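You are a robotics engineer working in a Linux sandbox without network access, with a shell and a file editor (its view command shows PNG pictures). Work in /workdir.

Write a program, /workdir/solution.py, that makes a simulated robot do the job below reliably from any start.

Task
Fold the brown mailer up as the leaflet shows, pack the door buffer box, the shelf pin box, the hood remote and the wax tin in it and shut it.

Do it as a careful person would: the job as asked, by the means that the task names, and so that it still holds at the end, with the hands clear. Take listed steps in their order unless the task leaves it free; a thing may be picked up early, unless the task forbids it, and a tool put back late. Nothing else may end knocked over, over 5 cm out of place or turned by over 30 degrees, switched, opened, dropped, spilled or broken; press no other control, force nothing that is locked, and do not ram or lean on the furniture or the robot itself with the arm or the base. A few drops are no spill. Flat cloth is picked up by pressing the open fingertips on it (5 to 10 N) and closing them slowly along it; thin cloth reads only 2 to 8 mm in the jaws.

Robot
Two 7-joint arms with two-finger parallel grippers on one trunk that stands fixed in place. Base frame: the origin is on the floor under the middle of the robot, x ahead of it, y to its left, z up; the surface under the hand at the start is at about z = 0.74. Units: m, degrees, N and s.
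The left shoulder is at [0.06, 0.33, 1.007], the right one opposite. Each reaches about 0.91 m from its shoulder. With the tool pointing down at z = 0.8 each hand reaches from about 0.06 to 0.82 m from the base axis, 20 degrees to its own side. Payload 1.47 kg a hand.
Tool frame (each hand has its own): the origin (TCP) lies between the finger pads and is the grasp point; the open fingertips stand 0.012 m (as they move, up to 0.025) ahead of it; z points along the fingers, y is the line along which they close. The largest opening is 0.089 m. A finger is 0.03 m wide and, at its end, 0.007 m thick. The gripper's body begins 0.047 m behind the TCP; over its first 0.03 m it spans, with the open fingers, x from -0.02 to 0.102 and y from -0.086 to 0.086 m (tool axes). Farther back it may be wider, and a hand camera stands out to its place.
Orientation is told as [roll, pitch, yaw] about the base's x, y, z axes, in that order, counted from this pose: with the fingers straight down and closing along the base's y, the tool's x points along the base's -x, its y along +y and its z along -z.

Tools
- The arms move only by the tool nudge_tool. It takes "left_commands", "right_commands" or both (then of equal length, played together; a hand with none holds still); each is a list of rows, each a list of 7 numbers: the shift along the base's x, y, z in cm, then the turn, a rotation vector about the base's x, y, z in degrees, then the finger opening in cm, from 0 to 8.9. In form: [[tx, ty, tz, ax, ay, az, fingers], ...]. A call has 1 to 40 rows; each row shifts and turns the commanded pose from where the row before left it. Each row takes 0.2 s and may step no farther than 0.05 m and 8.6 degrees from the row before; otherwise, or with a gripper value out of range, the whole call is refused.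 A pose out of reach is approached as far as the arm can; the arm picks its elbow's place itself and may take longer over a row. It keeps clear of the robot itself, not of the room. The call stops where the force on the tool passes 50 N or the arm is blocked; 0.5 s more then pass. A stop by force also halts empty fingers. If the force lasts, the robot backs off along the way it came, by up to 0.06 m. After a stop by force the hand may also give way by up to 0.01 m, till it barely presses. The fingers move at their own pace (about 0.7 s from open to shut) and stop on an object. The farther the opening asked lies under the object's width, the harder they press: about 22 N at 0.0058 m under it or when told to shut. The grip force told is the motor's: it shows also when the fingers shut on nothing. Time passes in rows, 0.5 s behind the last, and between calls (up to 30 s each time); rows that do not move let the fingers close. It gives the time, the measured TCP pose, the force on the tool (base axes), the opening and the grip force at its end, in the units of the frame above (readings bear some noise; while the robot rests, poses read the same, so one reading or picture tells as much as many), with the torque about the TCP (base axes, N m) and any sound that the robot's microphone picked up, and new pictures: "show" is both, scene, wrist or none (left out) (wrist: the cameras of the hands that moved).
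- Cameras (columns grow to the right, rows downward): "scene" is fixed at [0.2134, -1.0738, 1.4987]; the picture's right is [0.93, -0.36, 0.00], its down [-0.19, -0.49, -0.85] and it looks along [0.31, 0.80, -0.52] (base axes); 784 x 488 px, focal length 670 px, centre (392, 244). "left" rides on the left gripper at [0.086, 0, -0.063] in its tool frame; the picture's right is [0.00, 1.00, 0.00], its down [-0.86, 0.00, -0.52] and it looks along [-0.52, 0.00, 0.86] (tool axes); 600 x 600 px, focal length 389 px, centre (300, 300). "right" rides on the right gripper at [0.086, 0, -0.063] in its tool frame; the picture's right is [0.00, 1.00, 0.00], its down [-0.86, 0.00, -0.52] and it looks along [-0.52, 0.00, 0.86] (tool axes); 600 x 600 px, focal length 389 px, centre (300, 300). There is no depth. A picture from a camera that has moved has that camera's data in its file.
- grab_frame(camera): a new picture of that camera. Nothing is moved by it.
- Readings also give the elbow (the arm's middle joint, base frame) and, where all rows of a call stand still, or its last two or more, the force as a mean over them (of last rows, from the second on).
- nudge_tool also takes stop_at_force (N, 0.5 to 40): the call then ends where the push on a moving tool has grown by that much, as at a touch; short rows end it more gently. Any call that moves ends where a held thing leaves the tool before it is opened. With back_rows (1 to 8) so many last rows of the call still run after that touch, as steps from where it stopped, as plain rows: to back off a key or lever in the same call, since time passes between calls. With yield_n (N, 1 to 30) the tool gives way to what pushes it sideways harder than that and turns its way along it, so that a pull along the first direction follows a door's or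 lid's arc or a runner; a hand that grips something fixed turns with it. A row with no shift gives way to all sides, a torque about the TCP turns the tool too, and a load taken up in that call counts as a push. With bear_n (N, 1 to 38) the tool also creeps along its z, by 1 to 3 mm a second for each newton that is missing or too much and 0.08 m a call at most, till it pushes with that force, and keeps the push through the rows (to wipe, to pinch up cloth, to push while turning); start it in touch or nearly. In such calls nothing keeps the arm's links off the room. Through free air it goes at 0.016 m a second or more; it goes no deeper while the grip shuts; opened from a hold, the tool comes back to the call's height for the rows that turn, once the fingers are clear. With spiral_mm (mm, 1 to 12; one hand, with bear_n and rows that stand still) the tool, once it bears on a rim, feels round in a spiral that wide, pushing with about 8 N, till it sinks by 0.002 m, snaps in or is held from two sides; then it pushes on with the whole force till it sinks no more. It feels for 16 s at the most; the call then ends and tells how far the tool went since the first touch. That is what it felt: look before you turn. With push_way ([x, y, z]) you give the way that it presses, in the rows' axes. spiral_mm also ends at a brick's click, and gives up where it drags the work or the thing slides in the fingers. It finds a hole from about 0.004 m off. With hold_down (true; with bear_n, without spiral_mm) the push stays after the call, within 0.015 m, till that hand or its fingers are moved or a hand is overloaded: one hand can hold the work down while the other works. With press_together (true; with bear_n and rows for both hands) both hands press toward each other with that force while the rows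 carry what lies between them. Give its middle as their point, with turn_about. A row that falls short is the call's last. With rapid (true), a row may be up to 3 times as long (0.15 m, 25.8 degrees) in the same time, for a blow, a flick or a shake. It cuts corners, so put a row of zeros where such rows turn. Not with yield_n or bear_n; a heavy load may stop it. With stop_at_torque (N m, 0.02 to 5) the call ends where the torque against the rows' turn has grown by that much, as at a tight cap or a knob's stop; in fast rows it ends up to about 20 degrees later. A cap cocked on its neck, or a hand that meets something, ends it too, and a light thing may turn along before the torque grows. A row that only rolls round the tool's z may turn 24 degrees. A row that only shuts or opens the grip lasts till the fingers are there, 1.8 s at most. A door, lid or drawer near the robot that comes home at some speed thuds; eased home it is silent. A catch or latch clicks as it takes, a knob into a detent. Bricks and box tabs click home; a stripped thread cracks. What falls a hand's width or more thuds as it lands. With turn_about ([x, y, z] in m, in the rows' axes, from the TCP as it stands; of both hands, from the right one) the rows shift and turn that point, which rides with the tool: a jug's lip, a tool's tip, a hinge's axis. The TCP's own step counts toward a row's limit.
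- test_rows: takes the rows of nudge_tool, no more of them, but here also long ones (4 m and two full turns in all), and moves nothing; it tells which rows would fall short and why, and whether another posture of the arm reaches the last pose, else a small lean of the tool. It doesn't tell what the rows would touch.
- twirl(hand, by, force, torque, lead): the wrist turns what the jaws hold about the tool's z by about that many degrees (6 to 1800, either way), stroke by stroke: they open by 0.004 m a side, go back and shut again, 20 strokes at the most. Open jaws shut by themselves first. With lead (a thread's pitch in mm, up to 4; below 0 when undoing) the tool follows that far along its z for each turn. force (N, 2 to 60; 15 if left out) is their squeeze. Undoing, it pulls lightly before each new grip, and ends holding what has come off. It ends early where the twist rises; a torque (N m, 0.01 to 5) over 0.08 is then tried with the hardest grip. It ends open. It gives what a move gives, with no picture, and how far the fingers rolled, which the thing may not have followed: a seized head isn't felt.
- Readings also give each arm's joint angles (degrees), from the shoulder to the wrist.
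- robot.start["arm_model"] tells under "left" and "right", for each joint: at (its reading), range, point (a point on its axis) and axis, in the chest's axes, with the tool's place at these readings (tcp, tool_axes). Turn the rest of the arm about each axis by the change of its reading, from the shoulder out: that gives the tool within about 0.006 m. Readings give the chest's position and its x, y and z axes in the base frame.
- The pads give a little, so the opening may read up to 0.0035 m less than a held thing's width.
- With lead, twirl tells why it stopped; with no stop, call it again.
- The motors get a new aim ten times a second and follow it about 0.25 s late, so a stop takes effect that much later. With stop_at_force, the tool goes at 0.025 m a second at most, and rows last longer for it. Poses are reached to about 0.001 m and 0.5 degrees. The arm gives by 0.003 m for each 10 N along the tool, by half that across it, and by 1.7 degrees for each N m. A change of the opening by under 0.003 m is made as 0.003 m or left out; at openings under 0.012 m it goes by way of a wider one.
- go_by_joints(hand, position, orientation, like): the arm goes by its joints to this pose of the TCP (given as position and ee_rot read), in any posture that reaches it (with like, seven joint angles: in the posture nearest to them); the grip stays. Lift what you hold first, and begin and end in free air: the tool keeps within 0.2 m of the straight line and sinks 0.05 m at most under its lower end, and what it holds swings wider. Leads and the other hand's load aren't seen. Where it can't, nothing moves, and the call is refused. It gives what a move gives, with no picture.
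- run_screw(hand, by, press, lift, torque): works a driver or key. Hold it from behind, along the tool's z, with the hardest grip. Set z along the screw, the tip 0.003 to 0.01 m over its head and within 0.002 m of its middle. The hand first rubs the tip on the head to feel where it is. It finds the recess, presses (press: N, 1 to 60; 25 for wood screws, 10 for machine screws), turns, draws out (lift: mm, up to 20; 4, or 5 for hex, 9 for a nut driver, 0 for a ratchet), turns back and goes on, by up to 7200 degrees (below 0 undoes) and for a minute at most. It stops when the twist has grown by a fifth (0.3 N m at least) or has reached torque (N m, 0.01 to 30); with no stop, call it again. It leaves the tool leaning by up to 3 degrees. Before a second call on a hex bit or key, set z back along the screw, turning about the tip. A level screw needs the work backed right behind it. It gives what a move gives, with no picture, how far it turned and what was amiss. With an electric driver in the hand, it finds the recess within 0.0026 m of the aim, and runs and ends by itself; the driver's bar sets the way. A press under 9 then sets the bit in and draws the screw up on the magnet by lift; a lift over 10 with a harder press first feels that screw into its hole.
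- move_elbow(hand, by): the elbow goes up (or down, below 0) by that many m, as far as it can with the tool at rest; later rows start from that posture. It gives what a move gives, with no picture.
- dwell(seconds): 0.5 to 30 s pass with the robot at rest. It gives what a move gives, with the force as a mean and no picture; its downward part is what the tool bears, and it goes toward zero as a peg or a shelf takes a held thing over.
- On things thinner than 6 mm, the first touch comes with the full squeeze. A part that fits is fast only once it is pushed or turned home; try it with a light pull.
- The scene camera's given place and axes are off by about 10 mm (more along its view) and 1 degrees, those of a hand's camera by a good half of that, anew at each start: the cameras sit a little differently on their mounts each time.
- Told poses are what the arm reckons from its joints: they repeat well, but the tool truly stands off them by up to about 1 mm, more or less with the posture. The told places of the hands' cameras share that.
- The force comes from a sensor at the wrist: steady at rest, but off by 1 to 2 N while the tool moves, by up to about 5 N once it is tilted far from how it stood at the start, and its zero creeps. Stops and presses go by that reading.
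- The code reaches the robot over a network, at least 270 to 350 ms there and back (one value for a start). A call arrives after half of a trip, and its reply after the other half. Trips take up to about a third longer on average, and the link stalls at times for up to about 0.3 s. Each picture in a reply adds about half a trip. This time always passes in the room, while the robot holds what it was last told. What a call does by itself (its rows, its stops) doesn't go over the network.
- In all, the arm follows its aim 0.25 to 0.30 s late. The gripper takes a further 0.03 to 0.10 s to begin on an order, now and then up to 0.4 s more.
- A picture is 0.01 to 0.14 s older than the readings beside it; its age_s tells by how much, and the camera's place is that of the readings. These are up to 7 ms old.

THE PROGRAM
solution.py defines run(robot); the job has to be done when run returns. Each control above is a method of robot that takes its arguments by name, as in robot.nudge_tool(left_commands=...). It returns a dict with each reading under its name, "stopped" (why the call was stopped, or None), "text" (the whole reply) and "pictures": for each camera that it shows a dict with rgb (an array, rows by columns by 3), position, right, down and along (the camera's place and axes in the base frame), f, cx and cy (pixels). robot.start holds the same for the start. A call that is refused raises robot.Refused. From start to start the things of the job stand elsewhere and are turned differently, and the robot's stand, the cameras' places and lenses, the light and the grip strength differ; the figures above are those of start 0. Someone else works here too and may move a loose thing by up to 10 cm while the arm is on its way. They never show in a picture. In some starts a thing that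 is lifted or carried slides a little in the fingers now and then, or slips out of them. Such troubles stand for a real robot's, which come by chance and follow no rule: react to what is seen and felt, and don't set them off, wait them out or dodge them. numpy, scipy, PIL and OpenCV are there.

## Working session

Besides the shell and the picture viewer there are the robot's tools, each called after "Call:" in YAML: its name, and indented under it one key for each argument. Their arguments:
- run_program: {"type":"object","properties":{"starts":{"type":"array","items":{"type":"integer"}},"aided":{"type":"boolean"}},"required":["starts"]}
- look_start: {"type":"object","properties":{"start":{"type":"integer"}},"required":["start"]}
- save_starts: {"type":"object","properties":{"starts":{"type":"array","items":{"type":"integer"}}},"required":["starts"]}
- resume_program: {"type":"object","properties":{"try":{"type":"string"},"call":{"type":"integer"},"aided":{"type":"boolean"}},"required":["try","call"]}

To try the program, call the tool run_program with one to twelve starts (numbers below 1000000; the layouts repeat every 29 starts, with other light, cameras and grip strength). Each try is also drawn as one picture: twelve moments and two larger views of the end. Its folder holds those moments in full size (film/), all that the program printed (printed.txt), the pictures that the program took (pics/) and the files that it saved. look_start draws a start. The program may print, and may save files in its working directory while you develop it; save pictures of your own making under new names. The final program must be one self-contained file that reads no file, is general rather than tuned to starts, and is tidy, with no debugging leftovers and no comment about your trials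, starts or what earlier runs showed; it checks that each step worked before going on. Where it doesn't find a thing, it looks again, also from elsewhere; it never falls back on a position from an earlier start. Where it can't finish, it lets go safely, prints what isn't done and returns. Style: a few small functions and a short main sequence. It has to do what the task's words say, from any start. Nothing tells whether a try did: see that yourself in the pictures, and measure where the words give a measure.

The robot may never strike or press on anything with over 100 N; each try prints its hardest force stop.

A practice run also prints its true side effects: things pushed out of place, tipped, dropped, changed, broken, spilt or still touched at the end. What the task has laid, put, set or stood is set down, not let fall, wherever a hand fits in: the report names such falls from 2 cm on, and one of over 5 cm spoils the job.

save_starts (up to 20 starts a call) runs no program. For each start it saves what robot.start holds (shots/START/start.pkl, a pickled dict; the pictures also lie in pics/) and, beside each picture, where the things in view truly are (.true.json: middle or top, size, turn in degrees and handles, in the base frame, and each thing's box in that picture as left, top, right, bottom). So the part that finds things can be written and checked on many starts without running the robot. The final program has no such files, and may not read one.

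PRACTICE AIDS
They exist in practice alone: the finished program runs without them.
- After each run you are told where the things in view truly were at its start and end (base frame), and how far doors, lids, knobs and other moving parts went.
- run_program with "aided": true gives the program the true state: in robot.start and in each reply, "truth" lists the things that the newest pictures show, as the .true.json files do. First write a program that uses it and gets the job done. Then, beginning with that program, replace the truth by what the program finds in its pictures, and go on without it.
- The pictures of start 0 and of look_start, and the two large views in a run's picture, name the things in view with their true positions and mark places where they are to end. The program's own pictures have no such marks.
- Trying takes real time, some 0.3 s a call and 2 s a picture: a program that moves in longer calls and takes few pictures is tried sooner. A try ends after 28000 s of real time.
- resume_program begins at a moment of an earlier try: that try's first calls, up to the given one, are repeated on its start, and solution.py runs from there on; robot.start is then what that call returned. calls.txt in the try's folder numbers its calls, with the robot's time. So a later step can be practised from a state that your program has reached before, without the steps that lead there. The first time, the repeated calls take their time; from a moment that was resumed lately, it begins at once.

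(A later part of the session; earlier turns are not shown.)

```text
truly, parts that move: brown mailer right inner wall turns from 90 (shut) to 0 (open) degrees: 0 at the start, 0 to 109.4 on the way, 86.4 at the end; brown mailer right wall top turns from 90 (shut) to 0 (open) degrees: 0 at the start, -0.7 to 98.2 on the way, 93 at the end; brown mailer right outer wall turns from 90 (shut) to 0 (open) degrees: -0 at the start, -0 to 90.4 on the way, 89.6 at the end; brown mailer left inner wall turns from 90 (shut) to 0 (open) degrees: 0 at the start, 0 to 108.3 on the way, 86.1 at the end; brown mailer left wall top turns from 90 (shut) to 0 (open) degrees: 0 at the start, -0.5 to 99 on the way, 93.2 at the end; brown mailer left outer wall turns from 90 (shut) to 0 (open) degrees: -0 at the start, -0 to 90.4 on the way, 89.6 at the end; brown mailer right front ear turns from 90 (shut) to 0 (open) degrees: -0 at the start, -2.8 to 134.1 on the way, 89.5 at the end; brown mailer left front ear turns from 90 (shut) to 0 (open) degrees: -0 at the start, -2.8 to 136.2 on the way, 89.5 at the end
The mailer is folded, packed and shut.

start 703: the program ran to its end; ended at 1108 s after 431 calls; force stops 0; side effects: none; picture: runs/095_start703/film.png
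truly, at the start (base frame, m): brown mailer middle [0.573, -0.035, 0.741], turned -84.0 degrees; door buffer box middle [0.721, -0.308, 0.748], turned 104.0 degrees; brown mailer inside top [0.577, -0.035, 0.743], turned -84.0 degrees; shelf pin box middle [0.549, 0.44, 0.749], turned -102.0 degrees; hood remote middle [0.485, -0.267, 0.748], turned 22.0 degrees; wax tin middle [0.578, 0.306, 0.749], turned 178.0 degrees; brown mailer left inner wall middle [0.553, 0.163, 0.741], turned to 0.0 degrees (shut 90.0, open 0.0); brown mailer right front ear middle [0.496, -0.164, 0.741], turned to -0.0 degrees (shut 90.0, open 0.0); brown mailer left wall top middle [0.557, 0.129, 0.741], turned to 0.0 degrees (shut 90.0, open 0.0); brown mailer left front ear middle [0.472, 0.077, 0.741], turned to -0.0 degrees (shut 90.0, open 0.0); brown mailer left outer wall middle [0.56, 0.094, 0.741], turned to -0.0 degrees (shut 90.0, open 0.0); brown mailer front wall middle [0.483, -0.044, 0.741], turned to 0.0 degrees (shut 90.0, open 0.0); brown mailer right wall top middle [0.589, -0.199, 0.741], turned to 0.0 degrees (shut 90.0, open 0.0); brown mailer right outer wall middle [0.585, -0.164, 0.741], turned to -0.0 degrees (shut 90.0, open 0.0); brown mailer right inner wall middle [0.592, -0.233, 0.741], turned to 0.0 degrees (shut 90.0, open 0.0); brown mailer left back ear middle [0.65, 0.094, 0.741], turned to 0.0 degrees (shut 90.0, open 0.0)
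truly, at the end (base frame, m): brown mailer right wall top middle [0.488, -0.127, 0.804], turned to 93.0 degrees (shut 90.0, open 0.0); brown mailer right outer wall middle [0.488, -0.13, 0.773], turned to 89.6 degrees (shut 90.0, open 0.0); brown mailer right lid wing middle [0.488, -0.119, 0.78], turned to 89.0 degrees (shut 90.0, open 0.0); brown mailer right inner wall middle [0.488, -0.123, 0.773], turned to 86.4 degrees (shut 90.0, open 0.0); brown mailer lid middle [0.487, -0.032, 0.803], turned to 90.7 degrees (shut 90.0, open 0.0); brown mailer left wall top middle [0.485, 0.063, 0.804], turned to 92.1 degrees (shut 90.0, open 0.0); brown mailer tuck flap middle [0.43, -0.033, 0.774], turned to 88.8 degrees (shut 90.0, open 0.0); brown mailer front wall middle [0.427, -0.033, 0.773], turned to 89.5 degrees (shut 90.0, open 0.0); brown mailer left lid wing middle [0.486, 0.056, 0.78], turned to 89.0 degrees (shut 90.0, open 0.0); brown mailer left outer wall middle [0.484, 0.067, 0.773], turned to 89.6 degrees (shut 90.0, open 0.0); brown mailer back wall middle [0.545, -0.031, 0.773], turned to 90.5 degrees (shut 90.0, open 0.0); brown mailer left inner wall middle [0.485, 0.06, 0.773], turned to 87.3 degrees (shut 90.0, open 0.0)
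truly, parts that move: brown mailer left inner wall turns from 90 (shut) to 0 (open) degrees: 0 at the start, 0 to 108.9 on the way, 87.3 at the end; brown mailer right front ear turns from 90 (shut) to 0 (open) degrees: -0 at the start, -1.6 to 133.9 on the way, 89.5 at the end; brown mailer left wall top turns from 90 (shut) to 0 (open) degrees: 0 at the start, -0.8 to 98.9 on the way, 92.1 at the end; brown mailer left front ear turns from 90 (shut) to 0 (open) degrees: -0 at the start, -1.6 to 138.7 on the way, 89.5 at the end; brown mailer left outer wall turns from 90 (shut) to 0 (open) degrees: -0 at the start, -0.2 to 90.4 on the way, 89.6 at the end; brown mailer front wall turns from 90 (shut) to 0 (open) degrees: 0 at the start, 0 to 135.4 on the way, 89.5 at the end; brown mailer right wall top turns from 90 (shut) to 0 (open) degrees: 0 at the start, -0.6 to 98.3 on the way, 93 at the end; brown mailer right outer wall turns from 90 (shut) to 0 (open) degrees: -0 at the start, -0.1 to 90.4 on the way, 89.6 at the end
The mailer is folded, packed and shut.

start 704: the program ran to its end; ended at 1224 s after 475 calls; force stops 0; side effects: none; picture: runs/095_start704/film.png
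truly, at the start (base frame, m): brown mailer middle [0.51, 0.035, 0.741], turned -99.0 degrees; door buffer box middle [0.775, -0.165, 0.748], turned 95.0 degrees; brown mailer inside top [0.514, 0.034, 0.743], turned -99.0 degrees; shelf pin box middle [0.487, 0.358, 0.749], turned -75.0 degrees; hood remote middle [0.636, -0.237, 0.748], turned 44.0 degrees; wax tin middle [0.701, 0.195, 0.749], turned -161.0 degrees; brown mailer right inner wall middle [0.479, -0.162, 0.741], turned to 0.0 degrees (shut 90.0, open 0.0); brown mailer left front ear middle [0.441, 0.169, 0.741], turned to -0.0 degrees (shut 90.0, open 0.0); brown mailer right wall top middle [0.485, -0.128, 0.741], turned to 0.0 degrees (shut 90.0, open 0.0); brown mailer right outer wall middle [0.49, -0.093, 0.741], turned to -0.0 degrees (shut 90.0, open 0.0); brown mailer right front ear middle [0.403, -0.071, 0.741], turned to -0.0 degrees (shut 90.0, open 0.0); brown mailer left outer wall middle [0.53, 0.163, 0.741], turned to -0.0 degrees (shut 90.0, open 0.0); brown mailer left wall top middle [0.536, 0.198, 0.741], turned to 0.0 degrees (shut 90.0, open 0.0); brown mailer left inner wall middle [0.541, 0.232, 0.741], turned to 0.0 degrees (shut 90.0, open 0.0); brown mailer front wall middle [0.421, 0.049, 0.741], turned to 0.0 degrees (shut 90.0, open 0.0); brown mailer right back ear middle [0.58, -0.098, 0.741], turned to 0.0 degrees (shut 90.0, open 0.0)
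truly, at the end (base frame, m): brown mailer middle [0.488, 0.036, 0.741], turned -89.0 degrees; brown mailer right wall top middle [0.488, -0.059, 0.804], turned to 93.4 degrees (shut 90.0, open 0.0); brown mailer right outer wall middle [0.488, -0.062, 0.773], turned to 89.6 degrees (shut 90.0, open 0.0); brown mailer right lid wing middle [0.489, -0.051, 0.779], turned to 89.0 degrees (shut 90.0, open 0.0); brown mailer right inner wall middle [0.488, -0.055, 0.773], turned to 86.0 degrees (shut 90.0, open 0.0); brown mailer lid middle [0.488, 0.036, 0.803], turned to 90.7 degrees (shut 90.0, open 0.0); brown mailer left wall top middle [0.487, 0.131, 0.805], turned to 88.1 degrees (shut 90.0, open 0.0); brown mailer tuck flap middle [0.431, 0.036, 0.773], turned to 88.9 degrees (shut 90.0, open 0.0); brown mailer front wall middle [0.428, 0.036, 0.773], turned to 89.4 degrees (shut 90.0, open 0.0); brown mailer back wall middle [0.546, 0.037, 0.773], turned to 90.9 degrees (shut 90.0, open 0.0); brown mailer left lid wing middle [0.487, 0.124, 0.78], turned to 89.0 degrees (shut 90.0, open 0.0); brown mailer left outer wall middle [0.487, 0.135, 0.773], turned to 89.6 degrees (shut 90.0, open 0.0); brown mailer left inner wall middle [0.487, 0.127, 0.774], turned to 91.2 degrees (shut 90.0, open 0.0)
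truly, parts that move: brown mailer right inner wall turns from 90 (shut) to 0 (open) degrees: 0 at the start, 0 to 109.1 on the way, 86 at the end; brown mailer left front ear turns from 90 (shut) to 0 (open) degrees: -0 at the start, -2.3 to 136.2 on the way, 89.5 at the end; brown mailer right wall top turns from 90 (shut) to 0 (open) degrees: 0 at the start, -0.7 to 98.7 on the way, 93.4 at the end; brown mailer right outer wall turns from 90 (shut) to 0 (open) degrees: -0 at the start, -0 to 91.1 on the way, 89.6 at the end; brown mailer right front ear turns from 90 (shut) to 0 (open) degrees: -0 at the start, -2.3 to 133.4 on the way, 89.5 at the end; brown mailer left outer wall turns from 90 (shut) to 0 (open) degrees: -0 at the start, -0.1 to 90.4 on the way, 89.6 at the end; brown mailer left wall top turns from 90 (shut) to 0 (open) degrees: 0 at the start, -0.6 to 98.3 on the way, 88.1 at the end; brown mailer left inner wall turns from 90 (shut) to 0 (open) degrees: 0 at the start, 0 to 108.5 on the way, 91.2 at the end
The mailer is folded, packed and shut.

start 705: the program ran to its end; ended at 1367 s after 565 calls; force stops 0; side effects: none; picture: runs/095_start705/film.png
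truly, at the start (base frame, m): brown mailer middle [0.575, 0.005, 0.741], turned -93.0 degrees; door buffer box middle [0.558, -0.285, 0.748], turned -85.0 degrees; brown mailer inside top [0.579, 0.005, 0.743], turned -93.0 degrees; shelf pin box middle [0.52, 0.307, 0.749], turned -121.0 degrees; hood remote middle [0.719, -0.296, 0.748], turned -163.0 degrees; wax tin middle [0.716, 0.243, 0.749], turned 23.0 degrees; brown mailer left front ear middle [0.493, 0.131, 0.741], turned to -0.0 degrees (shut 90.0, open 0.0); brown mailer left inner wall middle [0.587, 0.204, 0.741], turned to 0.0 degrees (shut 90.0, open 0.0); brown mailer left wall top middle [0.585, 0.169, 0.741], turned to 0.0 degrees (shut 90.0, open 0.0); brown mailer left outer wall middle [0.583, 0.135, 0.741], turned to -0.0 degrees (shut 90.0, open 0.0); brown mailer right front ear middle [0.479, -0.111, 0.741], turned to -0.0 degrees (shut 90.0, open 0.0); brown mailer front wall middle [0.485, 0.01, 0.741], turned to 0.0 degrees (shut 90.0, open 0.0); brown mailer left back ear middle [0.671, 0.121, 0.741], turned to 0.0 degrees (shut 90.0, open 0.0); brown mailer right inner wall middle [0.564, -0.194, 0.741], turned to 0.0 degrees (shut 90.0, open 0.0); brown mailer right wall top middle [0.566, -0.16, 0.741], turned to 0.0 degrees (shut 90.0, open 0.0); brown mailer right outer wall middle [0.568, -0.125, 0.741], turned to -0.0 degrees (shut 90.0, open 0.0)
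truly, at the end (base frame, m): brown mailer middle [0.508, 0.061, 0.741], turned -93.0 degrees; door buffer box middle [0.598, -0.294, 0.748], turned -86.0 degrees; brown mailer inside top [0.512, 0.061, 0.743], turned -93.0 degrees; shelf pin box middle [0.527, 0.448, 0.749], turned -120.0 degrees; hood remote middle [0.719, -0.296, 0.748], turned -163.0 degrees; wax tin middle [0.716, 0.243, 0.749], turned 23.0 degrees; brown mailer right lid wing middle [0.611, -0.054, 0.852], turned to 1.1 degrees (shut 90.0, open 0.0); brown mailer left lid wing middle [0.621, 0.166, 0.852], turned to -0.5 degrees (shut 90.0, open 0.0); brown mailer right inner wall middle [0.501, -0.09, 0.788], turned to 59.6 degrees (shut 90.0, open 0.0); brown mailer tuck flap middle [0.651, 0.055, 0.929], turned to -0.0 degrees (shut 90.0, open 0.0); brown mailer right wall top middle [0.501, -0.101, 0.757], turned to 42.3 degrees (shut 90.0, open 0.0); brown mailer left inner wall middle [0.517, 0.26, 0.743], turned to 0.1 degrees (shut 90.0, open 0.0); brown mailer left front ear middle [0.467, 0.162, 0.779], turned to 80.3 degrees (shut 90.0, open 0.0); brown mailer left back ear middle [0.56, 0.158, 0.78], turned to 79.7 degrees (shut 90.0, open 0.0); brown mailer right back ear middle [0.552, -0.042, 0.78], turned to 76.7 degrees (shut 90.0, open 0.0); brown mailer left wall top middle [0.515, 0.226, 0.742], turned to 0.0 degrees (shut 90.0, open 0.0)
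truly, parts that move: brown mailer left front ear turns from 90 (shut) to 0 (open) degrees: -0 at the start, -1.9 to 137.7 on the way, 80.3 at the end; brown mailer left inner wall turns from 90 (shut) to 0 (open) degrees: 0 at the start, 0 to 0.2 on the way, 0.1 at the end; brown mailer left wall top turns from 90 (shut) to 0 (open) degrees: 0 at the start, -0.1 to 0.1 on the way, 0 at the end; brown mailer left outer wall turns from 90 (shut) to 0 (open) degrees: -0 at the start, -0 to 0.9 on the way, 0.6 at the end; brown mailer right front ear turns from 90 (shut) to 0 (open) degrees: -0 at the start, -1.9 to 132 on the way, 77.9 at the end; brown mailer front wall turns from 90 (shut) to 0 (open) degrees: 0 at the start, 0 to 135.7 on the way, 69.9 at the end; brown mailer left back ear turns from 90 (shut) to 0 (open) degrees: 0 at the start, -2.4 to 137.3 on the way, 79.7 at the end; brown mailer right inner wall turns from 90 (shut) to 0 (open) degrees: 0 at the start, 0 to 120.9 on the way, 59.6 at the end
Stopped: rolling the right wall in did not work. Not done: rolling the right wall in, rolling the left wall in, standing the lid upright, packing the hood remote, packing the door buffer box, packing the shelf pin box, packing the wax tin, folding the right wing, folding the left wing, creasing the tuck flap, shutting the lid

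start 706: the program ran to its end; ended at 285 s after 116 calls; force stops 0; side effects: none; picture: runs/095_start706/film.png
truly, at the start (base frame, m): brown mailer middle [0.609, -0.167, 0.741], turned -96.0 degrees; door buffer box middle [0.773, -0.427, 0.748], turned 162.0 degrees; brown mailer inside top [0.613, -0.167, 0.743], turned -96.0 degrees; shelf pin box middle [0.7, 0.092, 0.749], turned 55.0 degrees; hood remote middle [0.563, -0.466, 0.748], turned 114.0 degrees; wax tin middle [0.597, 0.163, 0.749], turned -174.0 degrees; brown mailer right inner wall middle [0.589, -0.365, 0.741], turned to 0.0 degrees (shut 90.0, open 0.0); brown mailer right wall top middle [0.592, -0.331, 0.741], turned to 0.0 degrees (shut 90.0, open 0.0); brown mailer right outer wall middle [0.596, -0.296, 0.741], turned to -0.0 degrees (shut 90.0, open 0.0); brown mailer right front ear middle [0.508, -0.278, 0.741], turned to -0.0 degrees (shut 90.0, open 0.0); brown mailer right back ear middle [0.685, -0.296, 0.741], turned to 0.0 degrees (shut 90.0, open 0.0); brown mailer front wall middle [0.519, -0.157, 0.741], turned to 0.0 degrees (shut 90.0, open 0.0); brown mailer back wall middle [0.699, -0.176, 0.741], turned to -0.0 degrees (shut 90.0, open 0.0); brown mailer right lid wing middle [0.777, -0.295, 0.741], turned to 0.0 degrees (shut 90.0, open 0.0); brown mailer left front ear middle [0.533, -0.037, 0.741], turned to -0.0 degrees (shut 90.0, open 0.0); brown mailer lid middle [0.788, -0.185, 0.741], turned to -0.0 degrees (shut 90.0, open 0.0)
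truly, at the end (base frame, m): brown mailer middle [0.609, -0.167, 0.741], turned -96.0 degrees; door buffer box middle [0.705, -0.424, 0.748], turned 162.0 degrees; brown mailer inside top [0.613, -0.167, 0.743], turned -96.0 degrees; shelf pin box middle [0.687, 0.16, 0.749], turned 54.0 degrees; hood remote middle [0.563, -0.466, 0.748], turned 114.0 degrees; wax tin middle [0.597, 0.163, 0.749], turned -174.0 degrees; brown mailer left inner wall middle [0.629, 0.032, 0.741], turned to 0.0 degrees (shut 90.0, open 0.0); brown mailer right inner wall middle [0.589, -0.365, 0.741], turned to 0.0 degrees (shut 90.0, open 0.0); brown mailer left wall top middle [0.626, -0.003, 0.741], turned to 0.0 degrees (shut 90.0, open 0.0); brown mailer right wall top middle [0.592, -0.331, 0.741], turned to 0.0 degrees (shut 90.0, open 0.0); brown mailer left outer wall middle [0.622, -0.037, 0.741], turned to -0.0 degrees (shut 90.0, open 0.0); brown mailer right outer wall middle [0.596, -0.296, 0.741], turned to -0.0 degrees (shut 90.0, open 0.0); brown mailer right back ear middle [0.685, -0.296, 0.741], turned to 0.0 degrees (shut 90.0, open 0.0); brown mailer left front ear middle [0.533, -0.037, 0.741], turned to -0.0 degrees (shut 90.0, open 0.0); brown mailer left back ear middle [0.71, -0.055, 0.741], turned to 0.0 degrees (shut 90.0, open 0.0); brown mailer right front ear middle [0.508, -0.278, 0.741], turned to -0.0 degrees (shut 90.0, open 0.0)
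truly, parts that move: brown mailer right inner wall turns from 90 (shut) to 0 (open) degrees: 0 at the start, 0 to 0 on the way, 0 at the end; brown mailer right wall top turns from 90 (shut) to 0 (open) degrees: 0 at the start, 0 to 0 on the way, 0 at the end; brown mailer right outer wall turns from 90 (shut) to 0 (open) degrees: -0 at the start, -0 to -0 on the way, -0 at the end; brown mailer right front ear turns from 90 (shut) to 0 (open) degrees: -0 at the start, -0 to -0 on the way, -0 at the end; brown mailer right back ear turns from 90 (shut) to 0 (open) degrees: 0 at the start, 0 to 0 on the way, 0 at the end; brown mailer front wall turns from 90 (shut) to 0 (open) degrees: 0 at the start, 0 to 0 on the way, 0 at the end; brown mailer back wall turns from 90 (shut) to 0 (open) degrees: -0 at the start, -0 to -0 on the way, -0 at the end; brown mailer right lid wing turns from 90 (shut) to 0 (open) degrees: 0 at the start, 0 to 0 on the way, 0 at the end
Stopped: the wax tin could not be taken. Not done: bringing the blank to the edge, folding the front wall, lifting the lid, folding the back wall, folding the right ears, folding the left ears, rolling the right wall in, rolling the left wall in, standing the lid upright, packing the hood remote, packing the door buffer box, packing the shelf pin box, packing the wax tin, folding the right wing, folding the left wing, creasing the tuck flap, shutting the lid

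start 707: the program ran to its end; ended at 1160 s after 450 calls; force stops 0; side effects: none; picture: runs/095_start707/film.png
truly, at the start (base frame, m): brown mailer middle [0.558, -0.044, 0.741], turned -106.0 degrees; door buffer box middle [0.725, -0.304, 0.748], turned 145.0 degrees; brown mailer inside top [0.562, -0.045, 0.743], turned -106.0 degrees; shelf pin box middle [0.835, 0.205, 0.749], turned -15.0 degrees; hood remote middle [0.597, -0.361, 0.748], turned -70.0 degrees; wax tin middle [0.473, 0.245, 0.749], turned -75.0 degrees; brown mailer right wall top middle [0.513, -0.202, 0.741], turned to 0.0 degrees (shut 90.0, open 0.0); brown mailer right inner wall middle [0.504, -0.235, 0.741], turned to 0.0 degrees (shut 90.0, open 0.0); brown mailer right outer wall middle [0.523, -0.169, 0.741], turned to -0.0 degrees (shut 90.0, open 0.0); brown mailer right back ear middle [0.611, -0.185, 0.741], turned to 0.0 degrees (shut 90.0, open 0.0); brown mailer right front ear middle [0.439, -0.136, 0.741], turned to -0.0 degrees (shut 90.0, open 0.0); brown mailer left front ear middle [0.506, 0.097, 0.741], turned to -0.0 degrees (shut 90.0, open 0.0); brown mailer right lid wing middle [0.701, -0.199, 0.741], turned to 0.0 degrees (shut 90.0, open 0.0); brown mailer back wall middle [0.645, -0.069, 0.741], turned to -0.0 degrees (shut 90.0, open 0.0); brown mailer front wall middle [0.471, -0.019, 0.741], turned to 0.0 degrees (shut 90.0, open 0.0); brown mailer left wall top middle [0.604, 0.115, 0.741], turned to 0.0 degrees (shut 90.0, open 0.0)
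truly, at the end (base frame, m): brown mailer right wall top middle [0.487, -0.14, 0.804], turned to 92.9 degrees (shut 90.0, open 0.0); brown mailer right outer wall middle [0.487, -0.143, 0.773], turned to 89.6 degrees (shut 90.0, open 0.0); brown mailer right lid wing middle [0.487, -0.132, 0.779], turned to 89.0 degrees (shut 90.0, open 0.0); brown mailer right inner wall middle [0.487, -0.136, 0.773], turned to 86.4 degrees (shut 90.0, open 0.0); brown mailer lid middle [0.485, -0.044, 0.802], turned to 91.1 degrees (shut 90.0, open 0.0); brown mailer left wall top middle [0.483, 0.051, 0.805], turned to 87.1 degrees (shut 90.0, open 0.0); brown mailer front wall middle [0.425, -0.046, 0.773], turned to 89.2 degrees (shut 90.0, open 0.0); brown mailer tuck flap middle [0.428, -0.046, 0.772], turned to 88.4 degrees (shut 90.0, open 0.0); brown mailer back wall middle [0.543, -0.043, 0.773], turned to 91.1 degrees (shut 90.0, open 0.0); brown mailer left outer wall middle [0.483, 0.054, 0.773], turned to 89.6 degrees (shut 90.0, open 0.0); brown mailer left lid wing middle [0.483, 0.043, 0.779], turned to 89.1 degrees (shut 90.0, open 0.0); brown mailer left inner wall middle [0.483, 0.047, 0.774], turned to 92.3 degrees (shut 90.0, open 0.0)
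truly, parts that move: brown mailer right wall top turns from 90 (shut) to 0 (open) degrees: 0 at the start, -0.8 to 95.1 on the way, 92.9 at the end; brown mailer right inner wall turns from 90 (shut) to 0 (open) degrees: 0 at the start, 0 to 109.1 on the way, 86.4 at the end; brown mailer right outer wall turns from 90 (shut) to 0 (open) degrees: -0 at the start, -0.2 to 90.4 on the way, 89.6 at the end; brown mailer right back ear turns from 90 (shut) to 0 (open) degrees: 0 at the start, -1.1 to 134.7 on the way, 89.5 at the end; brown mailer right front ear turns from 90 (shut) to 0 (open) degrees: -0 at the start, -2.3 to 140.2 on the way, 89.5 at the end; brown mailer left front ear turns from 90 (shut) to 0 (open) degrees: -0 at the start, -2.3 to 135.3 on the way, 89.5 at the end; brown mailer right lid wing turns from 90 (shut) to 0 (open) degrees: 0 at the start, -0.9 to 165.5 on the way, 89 at the end; brown mailer back wall turns from 90 (shut) to 0 (open) degrees: -0 at the start, -0 to 91.1 on the way, 91.1 at the end
The mailer is folded, packed and shut.

start 708: the program ran to its end; ended at 1095 s after 431 calls; force stops 0; side effects: none; picture: runs/095_start708/film.png
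truly, at the start (base frame, m): brown mailer middle [0.524, 0.02, 0.741], turned -84.0 degrees; door buffer box middle [0.564, -0.295, 0.748], turned 115.0 degrees; brown mailer inside top [0.528, 0.02, 0.743], turned -84.0 degrees; shelf pin box middle [0.659, 0.27, 0.749], turned 62.0 degrees; hood remote middle [0.778, -0.258, 0.748], turned 92.0 degrees; wax tin middle [0.597, 0.382, 0.749], turned -95.0 degrees; brown mailer left inner wall middle [0.504, 0.218, 0.741], turned to 0.0 degrees (shut 90.0, open 0.0); brown mailer left wall top middle [0.507, 0.184, 0.741], turned to 0.0 degrees (shut 90.0, open 0.0); brown mailer left outer wall middle [0.511, 0.149, 0.741], turned to -0.0 degrees (shut 90.0, open 0.0); brown mailer left front ear middle [0.423, 0.131, 0.741], turned to -0.0 degrees (shut 90.0, open 0.0); brown mailer right front ear middle [0.448, -0.11, 0.741], turned to -0.0 degrees (shut 90.0, open 0.0); brown mailer left back ear middle [0.6, 0.149, 0.741], turned to 0.0 degrees (shut 90.0, open 0.0); brown mailer right outer wall middle [0.538, -0.11, 0.741], turned to -0.0 degrees (shut 90.0, open 0.0); brown mailer right wall top middle [0.541, -0.144, 0.741], turned to 0.0 degrees (shut 90.0, open 0.0); brown mailer right inner wall middle [0.545, -0.178, 0.741], turned to 0.0 degrees (shut 90.0, open 0.0); brown mailer front wall middle [0.434, 0.01, 0.741], turned to 0.0 degrees (shut 90.0, open 0.0)
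truly, at the end (base frame, m): brown mailer middle [0.486, 0.019, 0.741], turned -87.0 degrees; brown mailer right wall top middle [0.491, -0.077, 0.804], turned to 93.0 degrees (shut 90.0, open 0.0); brown mailer right outer wall middle [0.491, -0.08, 0.773], turned to 89.6 degrees (shut 90.0, open 0.0); brown mailer right lid wing middle [0.491, -0.069, 0.779], turned to 89.0 degrees (shut 90.0, open 0.0); brown mailer right inner wall middle [0.491, -0.073, 0.773], turned to 86.3 degrees (shut 90.0, open 0.0); brown mailer lid middle [0.487, 0.019, 0.803], turned to 91.1 degrees (shut 90.0, open 0.0); brown mailer left wall top middle [0.482, 0.114, 0.804], turned to 92.9 degrees (shut 90.0, open 0.0); brown mailer tuck flap middle [0.43, 0.016, 0.773], turned to 88.5 degrees (shut 90.0, open 0.0); brown mailer front wall middle [0.427, 0.016, 0.773], turned to 89.5 degrees (shut 90.0, open 0.0); brown mailer back wall middle [0.545, 0.021, 0.773], turned to 90.8 degrees (shut 90.0, open 0.0); brown mailer left lid wing middle [0.483, 0.106, 0.779], turned to 89.0 degrees (shut 90.0, open 0.0); brown mailer left outer wall middle [0.482, 0.117, 0.773], turned to 89.6 degrees (shut 90.0, open 0.0); brown mailer left inner wall middle [0.482, 0.11, 0.773], turned to 86.4 degrees (shut 90.0, open 0.0)
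truly, parts that move: brown mailer left inner wall turns from 90 (shut) to 0 (open) degrees: 0 at the start, 0 to 108.5 on the way, 86.4 at the end; brown mailer left wall top turns from 90 (shut) to 0 (open) degrees: 0 at the start, -0.1 to 99 on the way, 92.9 at the end; brown mailer left outer wall turns from 90 (shut) to 0 (open) degrees: -0 at the start, -0.1 to 90.4 on the way, 89.6 at the end; brown mailer left front ear turns from 90 (shut) to 0 (open) degrees: -0 at the start, -1.3 to 135.6 on the way, 89.5 at the end; brown mailer right front ear turns from 90 (shut) to 0 (open) degrees: -0 at the start, -1.3 to 136.6 on the way, 89.5 at the end; brown mailer left back ear turns from 90 (shut) to 0 (open) degrees: 0 at the start, -2.4 to 134.7 on the way, 89.5 at the end; brown mailer right outer wall turns from 90 (shut) to 0 (open) degrees: -0 at the start, -0.1 to 90.4 on the way, 89.6 at the end; brown mailer right wall top turns from 90 (shut) to 0 (open) degrees: 0 at the start, -0.1 to 98.2 on the way, 93 at the end
The mailer is folded, packed and shut.

start 709: the program ran to its end; ended at 1182 s after 456 calls; force stops 0; side effects: none; picture: runs/095_start709/film.png
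truly, at the start (base frame, m): brown mailer middle [0.584, -0.102, 0.741], turned -63.0 degrees; door buffer box middle [0.666, -0.427, 0.748], turned -109.0 degrees; brown mailer inside top [0.587, -0.101, 0.743], turned -63.0 degrees; shelf pin box middle [0.567, 0.193, 0.749], turned -73.0 degrees; hood remote middle [0.521, -0.466, 0.748], turned -118.0 degrees; wax tin middle [0.717, 0.163, 0.749], turned 145.0 degrees; brown mailer left inner wall middle [0.494, 0.075, 0.741], turned to 0.0 degrees (shut 90.0, open 0.0); brown mailer left wall top middle [0.509, 0.045, 0.741], turned to 0.0 degrees (shut 90.0, open 0.0); brown mailer left outer wall middle [0.525, 0.014, 0.741], turned to -0.0 degrees (shut 90.0, open 0.0); brown mailer left front ear middle [0.449, -0.035, 0.741], turned to -0.0 degrees (shut 90.0, open 0.0); brown mailer left back ear middle [0.609, 0.046, 0.741], turned to 0.0 degrees (shut 90.0, open 0.0); brown mailer right front ear middle [0.559, -0.251, 0.741], turned to -0.0 degrees (shut 90.0, open 0.0); brown mailer front wall middle [0.503, -0.143, 0.741], turned to 0.0 degrees (shut 90.0, open 0.0); brown mailer left lid wing middle [0.695, 0.077, 0.741], turned to 0.0 degrees (shut 90.0, open 0.0); brown mailer back wall middle [0.665, -0.061, 0.741], turned to -0.0 degrees (shut 90.0, open 0.0); brown mailer right outer wall middle [0.642, -0.218, 0.741], turned to -0.0 degrees (shut 90.0, open 0.0)
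truly, at the end (base frame, m): brown mailer right wall top middle [0.522, -0.162, 0.804], turned to 92.9 degrees (shut 90.0, open 0.0); brown mailer right outer wall middle [0.522, -0.165, 0.773], turned to 89.6 degrees (shut 90.0, open 0.0); brown mailer right lid wing middle [0.522, -0.154, 0.779], turned to 89.0 degrees (shut 90.0, open 0.0); brown mailer right inner wall middle [0.522, -0.158, 0.773], turned to 86.4 degrees (shut 90.0, open 0.0); brown mailer lid middle [0.521, -0.067, 0.803], turned to 90.6 degrees (shut 90.0, open 0.0); brown mailer left wall top middle [0.52, 0.029, 0.804], turned to 91.7 degrees (shut 90.0, open 0.0); brown mailer tuck flap middle [0.465, -0.067, 0.773], turned to 89.0 degrees (shut 90.0, open 0.0); brown mailer front wall middle [0.462, -0.067, 0.773], turned to 89.3 degrees (shut 90.0, open 0.0); brown mailer back wall middle [0.579, -0.066, 0.773], turned to 91.0 degrees (shut 90.0, open 0.0); brown mailer left lid wing middle [0.521, 0.021, 0.779], turned to 89.0 degrees (shut 90.0, open 0.0); brown mailer left outer wall middle [0.52, 0.032, 0.773], turned to 89.6 degrees (shut 90.0, open 0.0); brown mailer left inner wall middle [0.52, 0.025, 0.773], turned to 87.7 degrees (shut 90.0, open 0.0)
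truly, parts that move: brown mailer left inner wall turns from 90 (shut) to 0 (open) degrees: 0 at the start, 0 to 109.5 on the way, 87.7 at the end; brown mailer left wall top turns from 90 (shut) to 0 (open) degrees: 0 at the start, -0.8 to 98.3 on the way, 91.7 at the end; brown mailer left outer wall turns from 90 (shut) to 0 (open) degrees: -0 at the start, -0.1 to 90.4 on the way, 89.6 at the end; brown mailer left front ear turns from 90 (shut) to 0 (open) degrees: -0 at the start, -3 to 137.1 on the way, 89.5 at the end; brown mailer left back ear turns from 90 (shut) to 0 (open) degrees: 0 at the start, -2.4 to 135.3 on the way, 89.5 at the end; brown mailer right front ear turns from 90 (shut) to 0 (open) degrees: -0 at the start, -3 to 137.2 on the way, 89.5 at the end; brown mailer front wall turns from 90 (shut) to 0 (open) degrees: 0 at the start, 0 to 136.5 on the way, 89.3 at the end; brown mailer left lid wing turns from 90 (shut) to 0 (open) degrees: 0 at the start, -0.1 to 163.9 on the way, 89 at the end
The mailer is folded, packed and shut.

start 710: the program ran to its end; ended at 1395 s after 595 calls; force stops 0; side effects: none; picture: runs/095_start710/film.png
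truly, at the start (base frame, m): brown mailer middle [0.575, 0.01, 0.741], turned -73.0 degrees; door buffer box middle [0.695, -0.349, 0.748], turned 75.0 degrees; brown mailer inside top [0.578, 0.011, 0.743], turned -73.0 degrees; shelf pin box middle [0.582, 0.305, 0.749], turned -54.0 degrees; hood remote middle [0.804, -0.167, 0.748], turned 81.0 degrees; wax tin middle [0.742, 0.252, 0.749], turned 157.0 degrees; brown mailer right front ear middle [0.525, -0.132, 0.741], turned to -0.0 degrees (shut 90.0, open 0.0); brown mailer left front ear middle [0.454, 0.099, 0.741], turned to -0.0 degrees (shut 90.0, open 0.0); brown mailer left inner wall middle [0.516, 0.2, 0.741], turned to 0.0 degrees (shut 90.0, open 0.0); brown mailer left wall top middle [0.526, 0.167, 0.741], turned to 0.0 degrees (shut 90.0, open 0.0); brown mailer left outer wall middle [0.536, 0.134, 0.741], turned to -0.0 degrees (shut 90.0, open 0.0); brown mailer front wall middle [0.488, -0.017, 0.741], turned to 0.0 degrees (shut 90.0, open 0.0); brown mailer right outer wall middle [0.613, -0.115, 0.741], turned to -0.0 degrees (shut 90.0, open 0.0); brown mailer right wall top middle [0.623, -0.148, 0.741], turned to 0.0 degrees (shut 90.0, open 0.0); brown mailer right inner wall middle [0.633, -0.181, 0.741], turned to 0.0 degrees (shut 90.0, open 0.0); brown mailer left back ear middle [0.624, 0.152, 0.741], turned to 0.0 degrees (shut 90.0, open 0.0)
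truly, at the end (base frame, m): brown mailer middle [0.478, 0.112, 0.741], turned -74.0 degrees; door buffer box middle [0.695, -0.349, 0.748], turned 75.0 degrees; brown mailer inside top [0.482, 0.113, 0.743], turned -74.0 degrees; shelf pin box middle [0.621, 0.409, 0.749], turned -54.0 degrees; hood remote middle [0.708, -0.26, 0.748], turned 80.0 degrees; wax tin middle [0.711, 0.329, 0.749], turned 157.0 degrees; brown mailer left lid wing middle [0.554, 0.249, 0.851], turned to -1.4 degrees (shut 90.0, open 0.0); brown mailer right lid wing middle [0.615, 0.037, 0.851], turned to 1.1 degrees (shut 90.0, open 0.0); brown mailer tuck flap middle [0.621, 0.154, 0.927], turned to -0.0 degrees (shut 90.0, open 0.0); brown mailer right inner wall middle [0.525, -0.049, 0.774], turned to 76.3 degrees (shut 90.0, open 0.0); brown mailer right front ear middle [0.461, -0.005, 0.778], turned to 61.4 degrees (shut 90.0, open 0.0); brown mailer right back ear middle [0.553, 0.029, 0.78], turned to 77.0 degrees (shut 90.0, open 0.0); brown mailer left back ear middle [0.497, 0.23, 0.778], turned to 59.6 degrees (shut 90.0, open 0.0); brown mailer right wall top middle [0.524, -0.046, 0.742], turned to 12.8 degrees (shut 90.0, open 0.0); brown mailer lid middle [0.584, 0.143, 0.85], turned to -1.7 degrees (shut 90.0, open 0.0); brown mailer right outer wall middle [0.514, -0.013, 0.742], turned to 0.0 degrees (shut 90.0, open 0.0)
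truly, parts that move: brown mailer right front ear turns from 90 (shut) to 0 (open) degrees: -0 at the start, -1.6 to 135.6 on the way, 61.4 at the end; brown mailer left front ear turns from 90 (shut) to 0 (open) degrees: -0 at the start, -1.6 to 135.7 on the way, 78.3 at the end; brown mailer left inner wall turns from 90 (shut) to 0 (open) degrees: 0 at the start, 0 to 0.3 on the way, 0.3 at the end; brown mailer left wall top turns from 90 (shut) to 0 (open) degrees: 0 at the start, -0.1 to 0.4 on the way, 0.4 at the end; brown mailer left outer wall turns from 90 (shut) to 0 (open) degrees: -0 at the start, -0 to 1 on the way, 0.5 at the end; brown mailer front wall turns from 90 (shut) to 0 (open) degrees: 0 at the start, 0 to 135.5 on the way, 68.4 at the end; brown mailer right outer wall turns from 90 (shut) to 0 (open) degrees: -0 at the start, -4.1 to 90.4 on the way, 0 at the end; brown mailer right wall top turns from 90 (shut) to 0 (open) degrees: 0 at the start, -0.8 to 79.2 on the way, 12.8 at the end
Stopped: rolling the right wall in did not work. Not done: rolling the right wall in, rolling the left wall in, standing the lid upright, packing the hood remote, packing the door buffer box, packing the shelf pin box, packing the wax tin, folding the right wing, folding the left wing, creasing the tuck flap, shutting the lid

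start 711: the program ran to its end; ended at 1269 s after 495 calls; force stops 0; side effects: none; picture: runs/095_start711/film.png
truly, at the start (base frame, m): brown mailer middle [0.544, 0.028, 0.741], turned -92.0 degrees; door buffer box middle [0.768, -0.259, 0.748], turned 37.0 degrees; brown mailer inside top [0.548, 0.028, 0.743], turned -92.0 degrees; shelf pin box middle [0.66, 0.297, 0.749], turned -99.0 degrees; hood remote middle [0.787, -0.135, 0.748], turned 121.0 degrees; wax tin middle [0.789, 0.283, 0.749], turned -147.0 degrees; brown mailer right front ear middle [0.45, -0.09, 0.741], turned to -0.0 degrees (shut 90.0, open 0.0); brown mailer right wall top middle [0.538, -0.137, 0.741], turned to 0.0 degrees (shut 90.0, open 0.0); brown mailer right outer wall middle [0.539, -0.102, 0.741], turned to -0.0 degrees (shut 90.0, open 0.0); brown mailer right inner wall middle [0.537, -0.171, 0.741], turned to 0.0 degrees (shut 90.0, open 0.0); brown mailer front wall middle [0.454, 0.031, 0.741], turned to 0.0 degrees (shut 90.0, open 0.0); brown mailer right back ear middle [0.629, -0.096, 0.741], turned to 0.0 degrees (shut 90.0, open 0.0); brown mailer back wall middle [0.634, 0.025, 0.741], turned to -0.0 degrees (shut 90.0, open 0.0); brown mailer right lid wing middle [0.72, -0.089, 0.741], turned to 0.0 degrees (shut 90.0, open 0.0); brown mailer left front ear middle [0.459, 0.152, 0.741], turned to -0.0 degrees (shut 90.0, open 0.0); brown mailer left outer wall middle [0.549, 0.158, 0.741], turned to -0.0 degrees (shut 90.0, open 0.0)
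truly, at the end (base frame, m): brown mailer right wall top middle [0.488, -0.067, 0.804], turned to 92.8 degrees (shut 90.0, open 0.0); brown mailer right outer wall middle [0.488, -0.07, 0.773], turned to 89.6 degrees (shut 90.0, open 0.0); brown mailer right lid wing middle [0.489, -0.059, 0.779], turned to 89.0 degrees (shut 90.0, open 0.0); brown mailer right inner wall middle [0.488, -0.063, 0.773], turned to 86.5 degrees (shut 90.0, open 0.0); brown mailer lid middle [0.488, 0.028, 0.802], turned to 91.2 degrees (shut 90.0, open 0.0); brown mailer left wall top middle [0.487, 0.123, 0.804], turned to 92.8 degrees (shut 90.0, open 0.0); brown mailer front wall middle [0.428, 0.028, 0.773], turned to 89.3 degrees (shut 90.0, open 0.0); brown mailer tuck flap middle [0.431, 0.028, 0.772], turned to 88.4 degrees (shut 90.0, open 0.0); brown mailer back wall middle [0.546, 0.029, 0.773], turned to 91.1 degrees (shut 90.0, open 0.0); brown mailer left outer wall middle [0.486, 0.127, 0.773], turned to 89.6 degrees (shut 90.0, open 0.0); brown mailer left lid wing middle [0.487, 0.115, 0.779], turned to 89.0 degrees (shut 90.0, open 0.0); brown mailer left inner wall middle [0.487, 0.119, 0.773], turned to 86.5 degrees (shut 90.0, open 0.0)
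truly, parts that move: brown mailer right front ear turns from 90 (shut) to 0 (open) degrees: -0 at the start, -2.6 to 137.7 on the way, 89.5 at the end; brown mailer right wall top turns from 90 (shut) to 0 (open) degrees: 0 at the start, -0.8 to 98.3 on the way, 92.8 at the end; brown mailer right outer wall turns from 90 (shut) to 0 (open) degrees: -0 at the start, -0.1 to 90.4 on the way, 89.6 at the end; brown mailer right inner wall turns from 90 (shut) to 0 (open) degrees: 0 at the start, 0 to 110.5 on the way, 86.5 at the end; brown mailer front wall turns from 90 (shut) to 0 (open) degrees: 0 at the start, 0 to 136.2 on the way, 89.3 at the end; brown mailer right back ear turns from 90 (shut) to 0 (open) degrees: 0 at the start, -1.1 to 132.8 on the way, 89.5 at the end; brown mailer back wall turns from 90 (shut) to 0 (open) degrees: -0 at the start, -0 to 91.1 on the way, 91.1 at the end; brown mailer right lid wing turns from 90 (shut) to 0 (open) degrees: 0 at the start, -0.9 to 165.3 on the way, 89 at the end
The mailer is folded, packed and shut.
```

```bash
cd /workdir; ls runs/095_start701 runs/095_start701/pics | head -80; wc -l runs/095_start701/calls.txt; sed -n 1,12p runs/095_start701/calls.txt | cut -c1-300
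```

```text
runs/095_start701:
calls.txt
film
film.png
pics
printed.txt
solution.py

runs/095_start701/pics:
000_left.json
000_left.png
000_right.json
000_right.png
000_scene.json
000_scene.png
007_left.json
007_left.png
008_right.json
008_right.png
011_left.json
011_left.png
012_right.json
012_right.png
014_left.json
014_left.png
015_right.json
015_right.png
019_right.json
019_right.png
021_right.json
021_right.png
033_right.json
033_right.png
035_right.json
035_right.png
050_left.json
050_left.png
051_right.json
051_right.png
064_left.json
064_left.png
065_right.json
065_right.png
084_left.json
084_left.png
085_right.json
085_right.png
120_left.json
120_left.png
121_right.json
121_right.png
136_left.json
136_left.png
137_right.json
137_right.png
158_left.json
158_left.png
159_right.json
159_right.png
179_left.json
179_left.png
180_right.json
180_right.png
216_left.json
216_left.png
222_left.json
222_left.png
224_left.json
224_left.png
226_left.json
226_left.png
287_left.json
287_left.png
288_right.json
288_right.png
301_left.json
301_left.png
307_left.json
307_left.png
309_left.json
542 runs/095_start701/calls.txt
1 0.9 s nudge_tool
2 2.4 s go_by_joints
3 3.4 s nudge_tool
4 5.4 s go_by_joints
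5 6.6 s nudge_tool
6 6.9 s grab_frame
7 7.4 s grab_frame
8 12.7 s nudge_tool
9 13.0 s grab_frame
10 13.4 s grab_frame
11 17.1 s nudge_tool
12 17.3 s grab_frame
```

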